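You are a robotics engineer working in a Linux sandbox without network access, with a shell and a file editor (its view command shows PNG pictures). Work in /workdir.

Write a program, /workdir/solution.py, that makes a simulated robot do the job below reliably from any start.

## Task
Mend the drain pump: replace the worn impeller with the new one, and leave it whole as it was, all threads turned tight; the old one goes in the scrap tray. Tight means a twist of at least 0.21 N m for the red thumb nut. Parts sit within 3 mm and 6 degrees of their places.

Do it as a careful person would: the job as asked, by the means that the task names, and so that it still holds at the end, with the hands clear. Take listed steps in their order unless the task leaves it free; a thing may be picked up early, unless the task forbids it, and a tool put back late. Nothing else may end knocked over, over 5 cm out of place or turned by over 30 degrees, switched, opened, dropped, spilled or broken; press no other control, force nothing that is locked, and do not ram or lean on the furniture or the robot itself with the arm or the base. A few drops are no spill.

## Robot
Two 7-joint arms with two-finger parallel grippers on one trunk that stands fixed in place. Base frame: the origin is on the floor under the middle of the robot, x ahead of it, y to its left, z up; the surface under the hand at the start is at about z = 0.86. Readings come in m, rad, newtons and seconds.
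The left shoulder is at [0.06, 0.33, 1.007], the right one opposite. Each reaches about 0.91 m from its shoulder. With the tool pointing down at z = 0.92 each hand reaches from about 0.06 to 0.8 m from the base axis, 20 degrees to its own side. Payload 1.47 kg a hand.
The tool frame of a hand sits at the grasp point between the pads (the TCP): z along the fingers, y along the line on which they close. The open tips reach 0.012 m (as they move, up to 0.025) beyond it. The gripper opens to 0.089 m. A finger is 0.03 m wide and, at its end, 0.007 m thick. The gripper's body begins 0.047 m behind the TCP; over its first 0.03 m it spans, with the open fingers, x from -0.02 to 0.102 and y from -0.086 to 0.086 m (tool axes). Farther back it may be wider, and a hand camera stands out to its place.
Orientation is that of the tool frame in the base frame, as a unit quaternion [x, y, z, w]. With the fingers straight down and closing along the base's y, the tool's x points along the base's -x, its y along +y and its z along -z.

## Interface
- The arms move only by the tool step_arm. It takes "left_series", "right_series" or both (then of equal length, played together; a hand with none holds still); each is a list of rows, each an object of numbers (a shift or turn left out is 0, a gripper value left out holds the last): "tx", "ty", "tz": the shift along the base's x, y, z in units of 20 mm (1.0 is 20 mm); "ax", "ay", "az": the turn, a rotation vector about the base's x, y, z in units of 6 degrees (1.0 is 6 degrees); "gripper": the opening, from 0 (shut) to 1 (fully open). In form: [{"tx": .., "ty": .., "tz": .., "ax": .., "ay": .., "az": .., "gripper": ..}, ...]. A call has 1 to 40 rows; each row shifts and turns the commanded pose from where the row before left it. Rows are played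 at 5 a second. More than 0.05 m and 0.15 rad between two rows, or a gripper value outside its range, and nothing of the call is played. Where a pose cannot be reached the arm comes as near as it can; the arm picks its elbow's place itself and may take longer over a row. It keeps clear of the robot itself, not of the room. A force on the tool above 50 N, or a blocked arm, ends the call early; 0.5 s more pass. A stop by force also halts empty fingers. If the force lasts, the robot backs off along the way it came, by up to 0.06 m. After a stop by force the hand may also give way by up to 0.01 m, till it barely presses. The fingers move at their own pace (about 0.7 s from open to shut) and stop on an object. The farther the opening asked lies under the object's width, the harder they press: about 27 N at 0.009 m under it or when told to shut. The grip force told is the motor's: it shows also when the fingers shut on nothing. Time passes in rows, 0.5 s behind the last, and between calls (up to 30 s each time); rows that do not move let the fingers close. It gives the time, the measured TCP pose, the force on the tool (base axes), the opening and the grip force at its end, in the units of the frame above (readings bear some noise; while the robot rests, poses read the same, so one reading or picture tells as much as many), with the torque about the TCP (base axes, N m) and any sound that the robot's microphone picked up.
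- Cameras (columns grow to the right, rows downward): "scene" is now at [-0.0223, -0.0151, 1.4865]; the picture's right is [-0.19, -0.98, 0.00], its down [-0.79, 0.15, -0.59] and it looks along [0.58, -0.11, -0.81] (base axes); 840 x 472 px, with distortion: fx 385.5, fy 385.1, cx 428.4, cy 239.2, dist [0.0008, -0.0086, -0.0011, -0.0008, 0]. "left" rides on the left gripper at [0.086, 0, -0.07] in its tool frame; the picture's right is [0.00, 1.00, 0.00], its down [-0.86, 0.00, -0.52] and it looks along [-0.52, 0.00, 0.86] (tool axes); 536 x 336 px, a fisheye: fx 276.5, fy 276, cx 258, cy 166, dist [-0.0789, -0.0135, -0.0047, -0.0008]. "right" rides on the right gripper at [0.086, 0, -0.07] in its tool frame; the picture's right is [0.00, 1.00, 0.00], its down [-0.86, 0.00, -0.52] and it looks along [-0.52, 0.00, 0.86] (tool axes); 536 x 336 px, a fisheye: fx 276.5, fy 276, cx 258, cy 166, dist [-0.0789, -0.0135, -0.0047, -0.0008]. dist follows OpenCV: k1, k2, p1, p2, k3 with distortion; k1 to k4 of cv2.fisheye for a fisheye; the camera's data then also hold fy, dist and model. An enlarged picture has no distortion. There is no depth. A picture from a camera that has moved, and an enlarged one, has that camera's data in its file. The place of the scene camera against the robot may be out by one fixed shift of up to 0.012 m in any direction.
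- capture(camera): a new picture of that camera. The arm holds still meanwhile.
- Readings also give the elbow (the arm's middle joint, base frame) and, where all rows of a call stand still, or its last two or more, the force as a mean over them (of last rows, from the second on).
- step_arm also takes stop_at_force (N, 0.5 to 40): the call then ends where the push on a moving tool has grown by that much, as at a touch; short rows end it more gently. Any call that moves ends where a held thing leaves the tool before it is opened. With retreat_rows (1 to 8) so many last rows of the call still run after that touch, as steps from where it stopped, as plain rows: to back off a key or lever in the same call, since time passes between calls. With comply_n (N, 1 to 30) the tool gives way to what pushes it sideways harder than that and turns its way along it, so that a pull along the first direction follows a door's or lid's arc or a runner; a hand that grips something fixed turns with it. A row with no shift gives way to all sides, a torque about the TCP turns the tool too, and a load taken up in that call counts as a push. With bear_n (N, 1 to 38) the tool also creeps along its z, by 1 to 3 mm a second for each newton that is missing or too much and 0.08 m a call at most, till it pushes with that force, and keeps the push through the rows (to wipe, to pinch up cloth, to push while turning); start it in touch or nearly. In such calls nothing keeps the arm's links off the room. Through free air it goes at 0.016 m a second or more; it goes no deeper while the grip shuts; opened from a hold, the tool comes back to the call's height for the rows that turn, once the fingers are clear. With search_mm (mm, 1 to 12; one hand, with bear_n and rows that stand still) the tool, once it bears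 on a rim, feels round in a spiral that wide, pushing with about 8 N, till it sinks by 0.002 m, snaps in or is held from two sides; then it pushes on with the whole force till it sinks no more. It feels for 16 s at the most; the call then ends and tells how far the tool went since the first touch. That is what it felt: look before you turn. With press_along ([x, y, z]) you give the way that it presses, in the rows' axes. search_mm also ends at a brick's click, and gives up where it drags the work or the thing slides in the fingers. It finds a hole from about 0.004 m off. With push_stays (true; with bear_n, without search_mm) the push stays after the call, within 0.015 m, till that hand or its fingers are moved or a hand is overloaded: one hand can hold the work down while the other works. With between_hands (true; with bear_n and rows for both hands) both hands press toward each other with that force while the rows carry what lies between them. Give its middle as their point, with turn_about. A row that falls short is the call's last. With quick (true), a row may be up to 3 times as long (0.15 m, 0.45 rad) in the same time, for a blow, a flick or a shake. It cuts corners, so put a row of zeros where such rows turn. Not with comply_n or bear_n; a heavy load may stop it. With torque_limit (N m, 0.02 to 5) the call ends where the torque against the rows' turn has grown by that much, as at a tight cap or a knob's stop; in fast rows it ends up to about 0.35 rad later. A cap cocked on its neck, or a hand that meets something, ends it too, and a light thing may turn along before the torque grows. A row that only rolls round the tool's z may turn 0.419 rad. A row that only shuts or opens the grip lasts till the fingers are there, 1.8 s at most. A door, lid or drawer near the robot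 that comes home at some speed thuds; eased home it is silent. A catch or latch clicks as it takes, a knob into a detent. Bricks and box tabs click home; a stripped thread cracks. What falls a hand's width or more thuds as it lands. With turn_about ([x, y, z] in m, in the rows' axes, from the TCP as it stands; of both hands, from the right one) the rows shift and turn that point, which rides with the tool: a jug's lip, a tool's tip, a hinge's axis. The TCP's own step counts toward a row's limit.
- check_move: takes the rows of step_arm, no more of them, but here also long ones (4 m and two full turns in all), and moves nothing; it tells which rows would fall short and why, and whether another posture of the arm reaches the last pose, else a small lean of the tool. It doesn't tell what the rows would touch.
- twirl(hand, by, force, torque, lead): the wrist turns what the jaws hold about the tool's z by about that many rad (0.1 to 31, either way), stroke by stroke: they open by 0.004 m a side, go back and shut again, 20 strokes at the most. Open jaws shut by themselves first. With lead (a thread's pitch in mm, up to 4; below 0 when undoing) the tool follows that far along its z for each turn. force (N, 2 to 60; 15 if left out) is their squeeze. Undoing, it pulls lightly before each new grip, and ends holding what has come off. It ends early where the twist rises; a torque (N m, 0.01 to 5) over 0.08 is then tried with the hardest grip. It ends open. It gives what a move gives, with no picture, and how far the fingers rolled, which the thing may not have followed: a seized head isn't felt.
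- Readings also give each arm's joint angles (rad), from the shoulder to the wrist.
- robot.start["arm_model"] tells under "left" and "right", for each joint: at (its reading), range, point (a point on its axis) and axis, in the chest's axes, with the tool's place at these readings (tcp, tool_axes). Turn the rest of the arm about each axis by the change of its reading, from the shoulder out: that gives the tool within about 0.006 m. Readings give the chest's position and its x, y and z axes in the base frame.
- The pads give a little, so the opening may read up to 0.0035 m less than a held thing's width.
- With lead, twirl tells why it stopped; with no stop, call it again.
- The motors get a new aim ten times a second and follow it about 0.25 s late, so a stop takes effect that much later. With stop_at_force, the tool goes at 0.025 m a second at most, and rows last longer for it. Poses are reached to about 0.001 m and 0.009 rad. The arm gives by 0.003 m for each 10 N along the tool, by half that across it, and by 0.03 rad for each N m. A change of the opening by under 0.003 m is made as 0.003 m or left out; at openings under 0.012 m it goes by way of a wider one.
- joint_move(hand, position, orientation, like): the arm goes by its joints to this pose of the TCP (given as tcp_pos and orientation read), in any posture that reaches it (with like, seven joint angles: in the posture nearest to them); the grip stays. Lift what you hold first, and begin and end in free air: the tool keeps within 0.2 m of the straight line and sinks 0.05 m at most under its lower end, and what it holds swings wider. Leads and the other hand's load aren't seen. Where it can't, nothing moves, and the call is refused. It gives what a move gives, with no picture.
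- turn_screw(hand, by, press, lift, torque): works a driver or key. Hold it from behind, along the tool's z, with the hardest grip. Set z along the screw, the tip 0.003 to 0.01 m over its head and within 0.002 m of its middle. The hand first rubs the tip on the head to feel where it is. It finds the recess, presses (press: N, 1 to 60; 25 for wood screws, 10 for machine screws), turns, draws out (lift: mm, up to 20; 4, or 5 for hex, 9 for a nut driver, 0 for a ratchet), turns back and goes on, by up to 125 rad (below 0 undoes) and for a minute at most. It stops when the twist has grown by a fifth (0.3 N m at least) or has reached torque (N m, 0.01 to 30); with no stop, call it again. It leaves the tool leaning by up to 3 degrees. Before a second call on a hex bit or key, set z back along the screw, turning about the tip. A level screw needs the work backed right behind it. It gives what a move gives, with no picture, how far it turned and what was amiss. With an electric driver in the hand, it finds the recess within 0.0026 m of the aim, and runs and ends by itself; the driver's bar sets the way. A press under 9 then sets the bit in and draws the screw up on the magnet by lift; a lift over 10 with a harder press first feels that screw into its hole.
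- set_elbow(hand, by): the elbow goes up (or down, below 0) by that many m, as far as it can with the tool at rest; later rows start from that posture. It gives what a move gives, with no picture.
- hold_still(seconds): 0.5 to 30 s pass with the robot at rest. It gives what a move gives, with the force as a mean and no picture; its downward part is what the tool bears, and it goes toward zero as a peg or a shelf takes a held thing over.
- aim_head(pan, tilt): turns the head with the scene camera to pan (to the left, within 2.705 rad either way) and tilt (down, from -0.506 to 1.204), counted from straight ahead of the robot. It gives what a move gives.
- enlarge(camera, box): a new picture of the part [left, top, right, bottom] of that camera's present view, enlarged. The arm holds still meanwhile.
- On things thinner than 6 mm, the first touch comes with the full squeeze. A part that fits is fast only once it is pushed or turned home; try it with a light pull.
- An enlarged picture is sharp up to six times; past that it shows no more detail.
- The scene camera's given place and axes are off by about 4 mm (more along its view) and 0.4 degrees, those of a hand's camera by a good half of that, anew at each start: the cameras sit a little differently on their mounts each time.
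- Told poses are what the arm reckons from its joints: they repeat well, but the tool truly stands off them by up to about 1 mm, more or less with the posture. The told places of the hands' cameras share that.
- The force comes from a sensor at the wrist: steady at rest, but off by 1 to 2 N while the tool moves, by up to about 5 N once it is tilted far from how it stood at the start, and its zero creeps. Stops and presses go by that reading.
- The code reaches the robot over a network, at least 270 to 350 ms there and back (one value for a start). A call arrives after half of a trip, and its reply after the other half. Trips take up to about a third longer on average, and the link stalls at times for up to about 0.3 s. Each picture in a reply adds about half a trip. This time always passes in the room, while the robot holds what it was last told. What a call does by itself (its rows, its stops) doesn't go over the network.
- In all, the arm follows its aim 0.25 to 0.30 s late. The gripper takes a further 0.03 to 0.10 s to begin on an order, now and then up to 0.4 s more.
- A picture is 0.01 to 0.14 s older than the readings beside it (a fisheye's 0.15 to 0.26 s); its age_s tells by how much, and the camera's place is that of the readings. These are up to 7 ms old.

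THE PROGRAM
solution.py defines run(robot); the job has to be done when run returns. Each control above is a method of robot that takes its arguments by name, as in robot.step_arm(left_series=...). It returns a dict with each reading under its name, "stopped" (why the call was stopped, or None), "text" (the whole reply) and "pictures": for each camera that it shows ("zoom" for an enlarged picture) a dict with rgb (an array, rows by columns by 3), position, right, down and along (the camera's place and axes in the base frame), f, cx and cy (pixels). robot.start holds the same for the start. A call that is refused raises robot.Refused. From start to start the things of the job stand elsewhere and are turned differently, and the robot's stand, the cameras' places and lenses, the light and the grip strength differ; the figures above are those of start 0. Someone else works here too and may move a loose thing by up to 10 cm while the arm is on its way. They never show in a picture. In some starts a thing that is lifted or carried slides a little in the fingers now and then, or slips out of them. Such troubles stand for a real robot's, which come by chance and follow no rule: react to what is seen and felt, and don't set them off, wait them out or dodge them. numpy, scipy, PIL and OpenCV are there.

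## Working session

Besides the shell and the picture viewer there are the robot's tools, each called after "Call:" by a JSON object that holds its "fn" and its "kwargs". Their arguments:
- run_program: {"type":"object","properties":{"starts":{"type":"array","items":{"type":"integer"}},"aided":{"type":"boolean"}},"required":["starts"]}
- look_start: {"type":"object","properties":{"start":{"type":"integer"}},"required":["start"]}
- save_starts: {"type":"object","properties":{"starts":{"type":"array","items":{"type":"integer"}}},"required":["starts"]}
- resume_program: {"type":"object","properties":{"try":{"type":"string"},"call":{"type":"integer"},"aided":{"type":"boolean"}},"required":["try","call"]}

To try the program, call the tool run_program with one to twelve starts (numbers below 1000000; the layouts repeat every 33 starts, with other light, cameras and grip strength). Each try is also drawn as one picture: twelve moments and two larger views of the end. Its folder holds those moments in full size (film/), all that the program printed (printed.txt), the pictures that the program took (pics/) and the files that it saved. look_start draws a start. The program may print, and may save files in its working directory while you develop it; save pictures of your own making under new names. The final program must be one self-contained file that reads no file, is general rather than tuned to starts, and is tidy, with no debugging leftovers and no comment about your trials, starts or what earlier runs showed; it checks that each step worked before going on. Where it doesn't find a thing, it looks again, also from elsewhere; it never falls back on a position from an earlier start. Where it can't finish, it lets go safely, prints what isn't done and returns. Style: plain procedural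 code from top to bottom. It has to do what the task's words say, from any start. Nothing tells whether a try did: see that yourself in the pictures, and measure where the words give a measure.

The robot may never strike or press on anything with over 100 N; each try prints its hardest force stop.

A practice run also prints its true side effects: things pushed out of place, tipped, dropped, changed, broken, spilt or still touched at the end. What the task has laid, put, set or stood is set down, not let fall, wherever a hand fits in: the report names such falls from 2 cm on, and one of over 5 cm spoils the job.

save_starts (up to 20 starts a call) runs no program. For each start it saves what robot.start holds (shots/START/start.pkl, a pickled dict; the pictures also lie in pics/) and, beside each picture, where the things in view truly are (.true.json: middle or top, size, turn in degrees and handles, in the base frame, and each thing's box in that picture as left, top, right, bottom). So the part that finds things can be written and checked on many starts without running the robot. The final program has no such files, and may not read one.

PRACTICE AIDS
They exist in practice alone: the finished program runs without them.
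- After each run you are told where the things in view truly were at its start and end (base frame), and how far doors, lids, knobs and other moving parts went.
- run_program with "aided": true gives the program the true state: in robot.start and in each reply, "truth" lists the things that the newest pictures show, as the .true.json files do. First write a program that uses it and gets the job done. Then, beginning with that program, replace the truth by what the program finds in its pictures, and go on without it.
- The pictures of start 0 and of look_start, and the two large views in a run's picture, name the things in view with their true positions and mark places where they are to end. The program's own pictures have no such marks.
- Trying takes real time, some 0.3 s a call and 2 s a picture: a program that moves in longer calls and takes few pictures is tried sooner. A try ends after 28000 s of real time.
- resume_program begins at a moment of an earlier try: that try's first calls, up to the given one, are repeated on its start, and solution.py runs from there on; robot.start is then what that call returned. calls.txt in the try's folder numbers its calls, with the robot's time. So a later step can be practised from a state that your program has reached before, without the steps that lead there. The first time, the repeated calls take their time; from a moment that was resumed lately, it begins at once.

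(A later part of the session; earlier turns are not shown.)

Call:
{"fn": "run_program", "kwargs": {"starts": [252,267,269,271,273,275,277,283,288,294,295,284], "aided": true}}

```text
start 252: the program ran to its end; ended at 1142 s after 494 calls; force stops 0; side effects: none; picture: runs/038_start252/film.png
truly, at the start (base frame, m): drain pump motor middle [0.455, -0.147, 0.934], turned -87.0 degrees; new impeller middle [0.463, 0.096, 0.877], turned 92.0 degrees; pump cover middle [0.444, -0.148, 0.976], turned -87.0 degrees; red thumb nut middle [0.452, -0.094, 0.995], turned -87.0 degrees; red thumb nut middle [0.458, -0.2, 0.995], turned -87.0 degrees; drain scrap top [0.585, 0.06, 0.864], turned 90.0 degrees; spares dish middle [0.463, 0.096, 0.866], turned 92.0 degrees; scrap tray middle [0.585, 0.06, 0.866], turned 90.0 degrees; silver bangle middle [0.7, 0.09, 0.864], turned 90.0 degrees; button back middle [0.679, -0.021, 0.862], turned 90.0 degrees; folded glasses middle [0.7, 0.23, 0.881], turned -100.0 degrees; button back middle [0.668, -0.066, 0.862], turned 90.0 degrees
truly, at the end (base frame, m): drain pump motor middle [0.455, -0.147, 0.934], turned -86.0 degrees; new impeller middle [0.455, -0.147, 0.943], turned 95.0 degrees; pump cover middle [0.444, -0.148, 0.977], turned -85.0 degrees; red thumb nut middle [0.451, -0.094, 0.995], turned -48.0 degrees; red thumb nut middle [0.494, -0.306, 0.868], turned -98.0 degrees; worn impeller middle [0.586, 0.059, 0.877], turned 178.0 degrees; drain scrap top [0.585, 0.06, 0.864], turned 90.0 degrees; pump leaflet middle [0.547, -0.551, 0.993], turned -96.0 degrees
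truly, parts that move: button press ram slides from 0 (shut) to 92 (open) mm: -0 at the start, -0 to -0 on the way, -0 at the end
screw on the second nut: the right hand did not get where it should
screw on the second nut: the fingers met something on their way down
screw on the second nut: the fingers met something on their way down
screw on the second nut: the fingers met something on their way down
screw on the second nut: the fingers met something on their way down
screw on the second nut: the fingers met something on their way down
screw on the second nut: the fingers met something on their way down
screw on the second nut: the fingers met something on their way down
Not done: screw on the second nut; tighten the nuts

start 267: the program ran to its end; ended at 1261 s after 590 calls; force stops 0; side effects: none; picture: runs/038_start267/film.png
truly, at the start (base frame, m): drain pump motor middle [0.392, -0.143, 0.934], turned -98.0 degrees; new impeller middle [0.35, 0.062, 0.877], turned 84.0 degrees; pump cover middle [0.382, -0.142, 0.976], turned -98.0 degrees; red thumb nut middle [0.4, -0.091, 0.995], turned -98.0 degrees; red thumb nut middle [0.385, -0.196, 0.995], turned -98.0 degrees; drain scrap top [0.485, 0.16, 0.864], turned 90.0 degrees; spares dish middle [0.35, 0.062, 0.866], turned 84.0 degrees; scrap tray middle [0.485, 0.16, 0.866], turned 90.0 degrees; button back middle [0.568, 0.034, 0.862], turned 90.0 degrees; button back middle [0.579, 0.079, 0.862], turned 90.0 degrees; button back middle [0.597, 0.001, 0.862], turned 90.0 degrees; button back middle [0.576, -0.056, 0.862], turned 90.0 degrees; cloth button shell middle [0.622, 0.052, 0.862], turned 90.0 degrees; silver bangle middle [0.6, 0.19, 0.864], turned 90.0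 degrees; cloth button shell middle [0.638, 0.098, 0.862], turned 90.0 degrees; cloth button shell middle [0.631, -0.033, 0.862], turned 90.0 degrees
truly, at the end (base frame, m): drain pump motor middle [0.392, -0.143, 0.934], turned -97.0 degrees; new impeller middle [0.392, -0.142, 0.943], turned 80.0 degrees; pump cover middle [0.382, -0.141, 0.976], turned -97.0 degrees; red thumb nut middle [0.398, -0.09, 0.995], turned -144.0 degrees; red thumb nut middle [0.385, -0.195, 0.995], turned -116.0 degrees; worn impeller middle [0.485, 0.16, 0.877], turned 169.0 degrees; drain scrap top [0.485, 0.16, 0.864], turned 90.0 degrees; pump leaflet middle [0.386, -0.511, 0.993], turned -90.0 degrees
truly, parts that move: button press ram slides from 0 (shut) to 92 (open) mm: -0 at the start, -0 to -0 on the way, -0 at the end; bobbin winder power switch turns from 0 (shut) to 50 (open) degrees: -0 at the start, -0 to -0 on the way, -0 at the end
put back the cover: the fingers met something on their way down
put back the cover: the cover slipped out of the fingers
screw on the second nut: the second nut slipped out of the fingers
Not done: the second nut is tight, but upside down.
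The nuts bear 0.37 and 0.36 N m.

start 269: the program ran to its end; ended at 1165 s after 558 calls; force stops 0; side effects: none; picture: runs/038_start269/film.png
truly, at the start (base frame, m): drain pump motor middle [0.465, -0.065, 0.934], turned -121.0 degrees; new impeller middle [0.397, 0.138, 0.877], turned 100.0 degrees; pump cover middle [0.456, -0.059, 0.976], turned -121.0 degrees; red thumb nut middle [0.493, -0.02, 0.995], turned -121.0 degrees; red thumb nut middle [0.438, -0.11, 0.995], turned -121.0 degrees; drain scrap top [0.535, 0.11, 0.864], turned 90.0 degrees; spares dish middle [0.397, 0.138, 0.866], turned 100.0 degrees; scrap tray middle [0.535, 0.11, 0.866], turned 90.0 degrees; button back middle [0.629, 0.029, 0.862], turned 90.0 degrees; button back middle [0.618, -0.016, 0.862], turned 90.0 degrees; silver bangle middle [0.65, 0.14, 0.864], turned 90.0 degrees
truly, at the end (base frame, m): drain pump motor middle [0.465, -0.065, 0.934], turned -122.0 degrees; new impeller middle [0.465, -0.065, 0.943], turned 60.0 degrees; pump cover middle [0.456, -0.059, 0.976], turned -122.0 degrees; red thumb nut middle [0.493, -0.02, 0.995], turned -162.0 degrees; red thumb nut middle [0.437, -0.11, 0.995], turned 173.0 degrees; worn impeller middle [0.536, 0.11, 0.877], turned 160.0 degrees; drain scrap top [0.535, 0.11, 0.864], turned 90.0 degrees; pump leaflet middle [0.421, -0.516, 0.993], turned -92.0 degrees
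truly, parts that move: button press ram slides from 0 (shut) to 92 (open) mm: -0 at the start, -0 to -0 on the way, -0 at the end
The nuts bear 0.35 and 0.34 N m.

start 271: the program ran to its end; ended at 1252 s after 587 calls; force stops 0; side effects: none; picture: runs/038_start271/film.png
truly, at the start (base frame, m): drain pump motor middle [0.47, -0.068, 0.934], turned -81.0 degrees; new impeller middle [0.379, 0.128, 0.877], turned 83.0 degrees; pump cover middle [0.459, -0.069, 0.976], turned -81.0 degrees; red thumb nut middle [0.461, -0.015, 0.995], turned -81.0 degrees; red thumb nut middle [0.478, -0.12, 0.995], turned -81.0 degrees; drain scrap top [0.535, 0.11, 0.864], turned 90.0 degrees; spares dish middle [0.379, 0.128, 0.866], turned 83.0 degrees; scrap tray middle [0.535, 0.11, 0.866], turned 90.0 degrees; pump leaflet middle [0.432, -0.505, 0.993], turned -87.0 degrees; silver bangle middle [0.65, 0.14, 0.864], turned 90.0 degrees; folded glasses middle [0.65, 0.28, 0.881], turned -100.0 degrees; button back middle [0.629, 0.029, 0.862], turned 90.0 degrees
truly, at the end (base frame, m): drain pump motor middle [0.47, -0.069, 0.934], turned -82.0 degrees; new impeller middle [0.47, -0.068, 0.943], turned 95.0 degrees; pump cover middle [0.46, -0.07, 0.976], turned -83.0 degrees; red thumb nut middle [0.463, -0.016, 0.995], turned -131.0 degrees; red thumb nut middle [0.477, -0.121, 0.995], turned -155.0 degrees; worn impeller middle [0.536, 0.109, 0.877], turned -157.0 degrees; drain scrap top [0.535, 0.11, 0.864], turned 90.0 degrees; pump leaflet middle [0.432, -0.505, 0.993], turned -87.0 degrees
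truly, parts that move: button press ram slides from 0 (shut) to 92 (open) mm: -0 at the start, -0 to -0 on the way, -0 at the end
The nuts bear 0.41 and 0.34 N m.

start 273: the program ran to its end; ended at 1159 s after 556 calls; force stops 0; side effects: none; picture: runs/038_start273/film.png
truly, at the start (base frame, m): drain pump motor middle [0.353, -0.018, 0.934], turned -91.0 degrees; new impeller middle [0.348, 0.191, 0.877], turned 104.0 degrees; pump cover middle [0.342, -0.018, 0.976], turned -91.0 degrees; red thumb nut middle [0.354, 0.035, 0.995], turned -91.0 degrees; red thumb nut middle [0.352, -0.071, 0.995], turned -91.0 degrees; drain scrap top [0.485, 0.16, 0.864], turned 90.0 degrees; spares dish middle [0.348, 0.191, 0.866], turned 104.0 degrees; button back middle [0.576, -0.056, 0.862], turned 90.0 degrees; scrap tray middle [0.485, 0.16, 0.866], turned 90.0 degrees; button back middle [0.568, 0.034, 0.862], turned 90.0 degrees; button back middle [0.597, 0.001, 0.862], turned 90.0 degrees; empty bobbin middle [0.64, -0.15, 0.866], turned 90.0 degrees; empty bobbin middle [0.64, -0.185, 0.866], turned 90.0 degrees; cloth button shell middle [0.631, -0.033, 0.862], turned 90.0 degrees; red thread spool middle [0.63, -0.28, 0.885], turned 90.0 degrees; empty bobbin middle [0.64, -0.22, 0.866], turned 90.0 degrees
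truly, at the end (base frame, m): drain pump motor middle [0.352, -0.018, 0.934], turned -91.0 degrees; new impeller middle [0.352, -0.017, 0.943], turned 90.0 degrees; pump cover middle [0.341, -0.017, 0.976], turned -91.0 degrees; red thumb nut middle [0.353, 0.035, 0.995], turned -135.0 degrees; red thumb nut middle [0.351, -0.071, 0.995], turned -153.0 degrees; worn impeller middle [0.485, 0.16, 0.877], turned -177.0 degrees; drain scrap top [0.485, 0.16, 0.864], turned 90.0 degrees; pump leaflet middle [0.367, -0.535, 0.993], turned -91.0 degrees
truly, parts that move: button press ram slides from 0 (shut) to 92 (open) mm: -0 at the start, -0 to -0 on the way, -0 at the end
The nuts bear 0.34 and 0.35 N m.

start 275: the program ran to its end; ended at 1211 s after 554 calls; force stops 0; side effects: none; picture: runs/038_start275/film.png
truly, at the start (base frame, m): drain pump motor middle [0.424, -0.023, 0.934], turned -84.0 degrees; new impeller middle [0.309, 0.17, 0.877], turned 87.0 degrees; pump cover middle [0.414, -0.024, 0.976], turned -84.0 degrees; red thumb nut middle [0.419, 0.03, 0.995], turned -84.0 degrees; red thumb nut middle [0.43, -0.076, 0.995], turned -84.0 degrees; drain scrap top [0.435, 0.21, 0.864], turned 90.0 degrees; button press ram middle [0.73, 0.03, 1.123], slid to -0.0 (shut 0.0, open 0.092); button back middle [0.526, -0.006, 0.862], turned 90.0 degrees; spares dish middle [0.309, 0.17, 0.866], turned 87.0 degrees; red thread spool middle [0.58, -0.23, 0.885], turned 90.0 degrees; scrap tray middle [0.435, 0.21, 0.866], turned 90.0 degrees; empty bobbin middle [0.59, -0.1, 0.866], turned 90.0 degrees; empty bobbin middle [0.59, -0.135, 0.866], turned 90.0 degrees; empty bobbin middle [0.59, -0.17, 0.866], turned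 90.0 degrees; button back middle [0.547, 0.051, 0.862], turned 90.0 degrees; red thread spool middle [0.591, -0.27, 0.885], turned 87.0 degrees
truly, at the end (base frame, m): drain pump motor middle [0.423, -0.023, 0.934], turned -84.0 degrees; new impeller middle [0.423, -0.023, 0.943], turned 93.0 degrees; pump cover middle [0.413, -0.025, 0.976], turned -83.0 degrees; red thumb nut middle [0.417, 0.029, 0.995], turned -128.0 degrees; red thumb nut middle [0.429, -0.076, 0.995], turned -158.0 degrees; worn impeller middle [0.436, 0.211, 0.877], turned 168.0 degrees; drain scrap top [0.435, 0.21, 0.864], turned 90.0 degrees; pump leaflet middle [0.502, -0.479, 0.993], turned -106.0 degrees
truly, parts that move: button press ram slides from 0 (shut) to 92 (open) mm: -0 at the start, -0 to -0 on the way, -0 at the end; bobbin winder power switch turns from 0 (shut) to 50 (open) degrees: -0 at the start, -0 to -0 on the way, -0 at the end
The nuts bear 0.36 and 0.34 N m.

start 277: the program ran to its end; ended at 1208 s after 557 calls; force stops 0; side effects: none; picture: runs/038_start277/film.png
truly, at the start (base frame, m): drain pump motor middle [0.459, -0.028, 0.934], turned -77.0 degrees; new impeller middle [0.355, 0.154, 0.877], turned 95.0 degrees; pump cover middle [0.448, -0.03, 0.976], turned -77.0 degrees; red thumb nut middle [0.447, 0.024, 0.995], turned -77.0 degrees; red thumb nut middle [0.471, -0.08, 0.995], turned -77.0 degrees; drain scrap top [0.485, 0.21, 0.864], turned 90.0 degrees; spares dish middle [0.355, 0.154, 0.866], turned 95.0 degrees; scrap tray middle [0.485, 0.21, 0.866], turned 90.0 degrees; pump leaflet middle [0.408, -0.39, 0.993], turned -95.0 degrees; button back middle [0.579, 0.129, 0.862], turned 90.0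 degrees; button back middle [0.568, 0.084, 0.862], turned 90.0 degrees; silver bangle middle [0.6, 0.24, 0.864], turned 90.0 degrees; button back middle [0.597, 0.051, 0.862], turned 90.0 degrees; cloth button shell middle [0.622, 0.102, 0.862], turned 90.0 degrees
truly, at the end (base frame, m): drain pump motor middle [0.458, -0.028, 0.934], turned -78.0 degrees; new impeller middle [0.458, -0.028, 0.943], turned 103.0 degrees; pump cover middle [0.448, -0.031, 0.976], turned -78.0 degrees; red thumb nut middle [0.446, 0.023, 0.995], turned -125.0 degrees; red thumb nut middle [0.469, -0.08, 0.995], turned -64.0 degrees; worn impeller middle [0.484, 0.211, 0.877], turned -180.0 degrees; drain scrap top [0.485, 0.21, 0.864], turned 90.0 degrees; pump leaflet middle [0.408, -0.39, 0.993], turned -95.0 degrees
truly, parts that move: button press ram slides from 0 (shut) to 92 (open) mm: -0 at the start, -0 to -0 on the way, -0 at the end
The nuts bear 0.39 and 0.42 N m.

start 283: the program ran to its end; ended at 1364 s after 616 calls; force stops 0; side effects: none; picture: runs/038_start283/film.png
truly, at the start (base frame, m): drain pump motor middle [0.548, -0.065, 0.934], turned -84.0 degrees; new impeller middle [0.556, 0.281, 0.877], turned 99.0 degrees; pump cover middle [0.537, -0.066, 0.976], turned -84.0 degrees; red thumb nut middle [0.542, -0.012, 0.995], turned -84.0 degrees; red thumb nut middle [0.554, -0.118, 0.995], turned -84.0 degrees; drain scrap top [0.586, 0.12, 0.864], turned 82.0 degrees; pump leaflet middle [0.501, -0.406, 0.993], turned -89.0 degrees; scrap tray middle [0.586, 0.12, 0.866], turned 82.0 degrees; spares dish middle [0.556, 0.281, 0.866], turned 99.0 degrees
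truly, at the end (base frame, m): drain pump motor middle [0.548, -0.065, 0.934], turned -83.0 degrees; new impeller middle [0.548, -0.064, 0.943], turned -22.0 degrees; lint strainer middle [0.549, -0.064, 0.953], turned -83.0 degrees; pump cover middle [0.538, -0.066, 0.976], turned -83.0 degrees; red thumb nut middle [0.542, -0.012, 0.995], turned -172.0 degrees; red thumb nut middle [0.554, -0.117, 0.995], turned -165.0 degrees; worn impeller middle [0.587, 0.121, 0.877], turned 164.0 degrees; drain scrap top [0.586, 0.12, 0.864], turned 82.0 degrees; pump leaflet middle [0.501, -0.406, 0.993], turned -89.0 degrees
truly, parts that move: button press ram slides from 0 (shut) to 92 (open) mm: -0 at the start, -0 to -0 on the way, -0 at the end
put back the cover: the cover is out of reach of the right hand
put back the cover: the cover slipped out of the fingers
The nuts bear 0.38 and 0.35 N m.

start 288: the program ran to its end; ended at 1261 s after 569 calls; force stops 0; side effects: none; picture: runs/038_start288/film.png
truly, at the start (base frame, m): drain pump motor middle [0.459, -0.057, 0.934], turned -124.0 degrees; new impeller middle [0.399, 0.25, 0.877], turned 87.0 degrees; pump cover middle [0.45, -0.05, 0.976], turned -124.0 degrees; red thumb nut middle [0.489, -0.013, 0.995], turned -124.0 degrees; red thumb nut middle [0.429, -0.1, 0.995], turned -124.0 degrees; drain scrap top [0.535, 0.21, 0.864], turned 90.0 degrees; spares dish middle [0.399, 0.25, 0.866], turned 87.0 degrees; pump leaflet middle [0.439, -0.4, 0.993], turned -83.0 degrees; scrap tray middle [0.535, 0.21, 0.866], turned 90.0 degrees; button back middle [0.618, 0.084, 0.862], turned 90.0 degrees; button back middle [0.629, 0.129, 0.862], turned 90.0 degrees
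truly, at the end (base frame, m): drain pump motor middle [0.459, -0.056, 0.934], turned -124.0 degrees; new impeller middle [0.46, -0.056, 0.943], turned 119.0 degrees; lint strainer middle [0.461, -0.055, 0.953], turned -124.0 degrees; pump cover middle [0.45, -0.049, 0.976], turned -124.0 degrees; red thumb nut middle [0.489, -0.012, 0.995], turned -171.0 degrees; red thumb nut middle [0.43, -0.1, 0.995], turned 121.0 degrees; worn impeller middle [0.534, 0.21, 0.877], turned -19.0 degrees; drain scrap top [0.535, 0.21, 0.864], turned 90.0 degrees; pump leaflet middle [0.439, -0.4, 0.993], turned -83.0 degrees
The nuts bear 0.35 and 0.39 N m.

start 294: the program ran to its end; ended at 1235 s after 607 calls; force stops 0; side effects: none; picture: runs/038_start294/film.png
truly, at the start (base frame, m): drain pump motor middle [0.412, -0.24, 0.934], turned -45.0 degrees; new impeller middle [0.344, 0.1, 0.877], turned 100.0 degrees; pump cover middle [0.404, -0.248, 0.976], turned -45.0 degrees; red thumb nut middle [0.374, -0.202, 0.995], turned -45.0 degrees; red thumb nut middle [0.449, -0.278, 0.995], turned -45.0 degrees; drain scrap top [0.485, 0.06, 0.864], turned 90.0 degrees; spares dish middle [0.344, 0.1, 0.866], turned 100.0 degrees; pump leaflet middle [0.375, -0.577, 0.993], turned -91.0 degrees; scrap tray middle [0.485, 0.06, 0.866], turned 90.0 degrees; button back middle [0.568, -0.066, 0.862], turned 90.0 degrees; button back middle [0.579, -0.021, 0.862], turned 90.0 degrees; silver bangle middle [0.6, 0.09, 0.864], turned 90.0 degrees; button back middle [0.597, -0.099, 0.862], turned 90.0 degrees
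truly, at the end (base frame, m): drain pump motor middle [0.411, -0.241, 0.934], turned -46.0 degrees; new impeller middle [0.411, -0.241, 0.943], turned 135.0 degrees; pump cover middle [0.404, -0.248, 0.976], turned -46.0 degrees; red thumb nut middle [0.375, -0.203, 0.995], turned -91.0 degrees; red thumb nut middle [0.448, -0.279, 0.995], turned 41.0 degrees; worn impeller middle [0.485, 0.061, 0.877], turned -132.0 degrees; drain scrap top [0.485, 0.06, 0.864], turned 90.0 degrees; pump leaflet middle [0.375, -0.577, 0.993], turned -91.0 degrees; ironing press dial middle [0.519, 0.56, 0.893], turned to -0.0 degrees (shut 0.0, open 150.0)
truly, parts that move: ironing press dial turns from 0 (shut) to 150 (open) degrees: -0 at the start, -0 to -0 on the way, -0 at the end; button press ram slides from 0 (shut) to 92 (open) mm: -0 at the start, -0 to -0 on the way, -0 at the end
The nuts bear 0.42 and 0.36 N m.

start 295: the program ran to its end; ended at 1202 s after 566 calls; force stops 0; side effects: none; picture: runs/038_start295/film.png
truly, at the start (base frame, m): drain pump motor middle [0.438, -0.04, 0.934], turned -55.0 degrees; new impeller middle [0.38, 0.135, 0.877], turned 99.0 degrees; pump cover middle [0.429, -0.046, 0.976], turned -55.0 degrees; red thumb nut middle [0.407, 0.003, 0.995], turned -55.0 degrees; red thumb nut middle [0.468, -0.083, 0.995], turned -55.0 degrees; drain scrap top [0.535, 0.16, 0.864], turned 90.0 degrees; spares dish middle [0.38, 0.135, 0.866], turned 99.0 degrees; pump leaflet middle [0.419, -0.472, 0.993], turned -91.0 degrees
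truly, at the end (base frame, m): drain pump motor middle [0.437, -0.041, 0.934], turned -55.0 degrees; new impeller middle [0.437, -0.04, 0.943], turned 142.0 degrees; pump cover middle [0.429, -0.047, 0.976], turned -55.0 degrees; red thumb nut middle [0.407, 0.003, 0.995], turned -98.0 degrees; red thumb nut middle [0.467, -0.084, 0.995], turned -120.0 degrees; worn impeller middle [0.536, 0.161, 0.877], turned 78.0 degrees; drain scrap top [0.535, 0.16, 0.864], turned 90.0 degrees; pump leaflet middle [0.419, -0.472, 0.993], turned -91.0 degrees
truly, parts that move: button press ram slides from 0 (shut) to 92 (open) mm: -0 at the start, -0 to -0 on the way, -0 at the end
The nuts bear 0.36 and 0.37 N m.

start 284: the program ran to its end; ended at 2001 s after 831 calls; force stops 0; side effects: none; picture: runs/038_start284/film.png
truly, at the start (base frame, m): drain pump motor middle [0.367, -0.077, 0.934], turned -132.0 degrees; new impeller middle [0.346, 0.117, 0.877], turned 107.0 degrees; pump cover middle [0.359, -0.07, 0.976], turned -132.0 degrees; red thumb nut middle [0.403, -0.038, 0.995], turned -132.0 degrees; red thumb nut middle [0.332, -0.117, 0.995], turned -132.0 degrees; drain scrap top [0.485, 0.11, 0.864], turned 90.0 degrees; spares dish middle [0.346, 0.117, 0.866], turned 107.0 degrees; scrap tray middle [0.485, 0.11, 0.866], turned 90.0 degrees; silver bangle middle [0.6, 0.14, 0.864], turned 90.0 degrees; folded glasses middle [0.6, 0.28, 0.881], turned -100.0 degrees; button back middle [0.579, 0.029, 0.862], turned 90.0 degrees; button back middle [0.568, -0.016, 0.862], turned 90.0 degrees; cloth button shell middle [0.638, 0.048, 0.862], turned 90.0 degrees; cloth button shell middle [0.622, 0.002, 0.862], turned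 90.0 degrees; button back middle [0.597, -0.049, 0.862], turned 90.0 degrees; button back middle [0.576, -0.106, 0.862], turned 90.0 degrees
truly, at the end (base frame, m): drain pump motor middle [0.368, -0.077, 0.934], turned -132.0 degrees; new impeller middle [0.368, -0.077, 0.943], turned 50.0 degrees; pump cover middle [0.36, -0.07, 0.976], turned -132.0 degrees; red thumb nut middle [0.518, 0.032, 0.874], turned -56.0 degrees; red thumb nut middle [0.532, -0.188, 0.868], turned 163.0 degrees; worn impeller middle [0.486, 0.109, 0.877], turned 158.0 degrees; drain scrap top [0.485, 0.11, 0.864], turned 90.0 degrees; pump leaflet middle [0.386, -0.581, 0.993], turned -96.0 degrees; ironing press dial middle [0.519, 0.61, 0.893], turned to 0.0 degrees (shut 0.0, open 150.0)
truly, parts that move: ironing press dial turns from 0 (shut) to 150 (open) degrees: 0 at the start, 0 to 0 on the way, 0 at the end; button press ram slides from 0 (shut) to 92 (open) mm: -0 at the start, -0 to -0 on the way, -0 at the end
screw on the first nut: the first nut slipped out of the fingers
screw on the first nut: the first nut is not where it seems to be
screw on the first nut: the first nut is not where it seems to be
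screw on the first nut: the first nut is not where it seems to be
screw on the first nut: the first nut is not where it seems to be
screw on the first nut: the first nut is not where it seems to be
screw on the first nut: the first nut is not where it seems to be
screw on the first nut: the first nut is not where it seems to be
Not done: screw on the first nut; screw on the second nut; tighten the nuts
```

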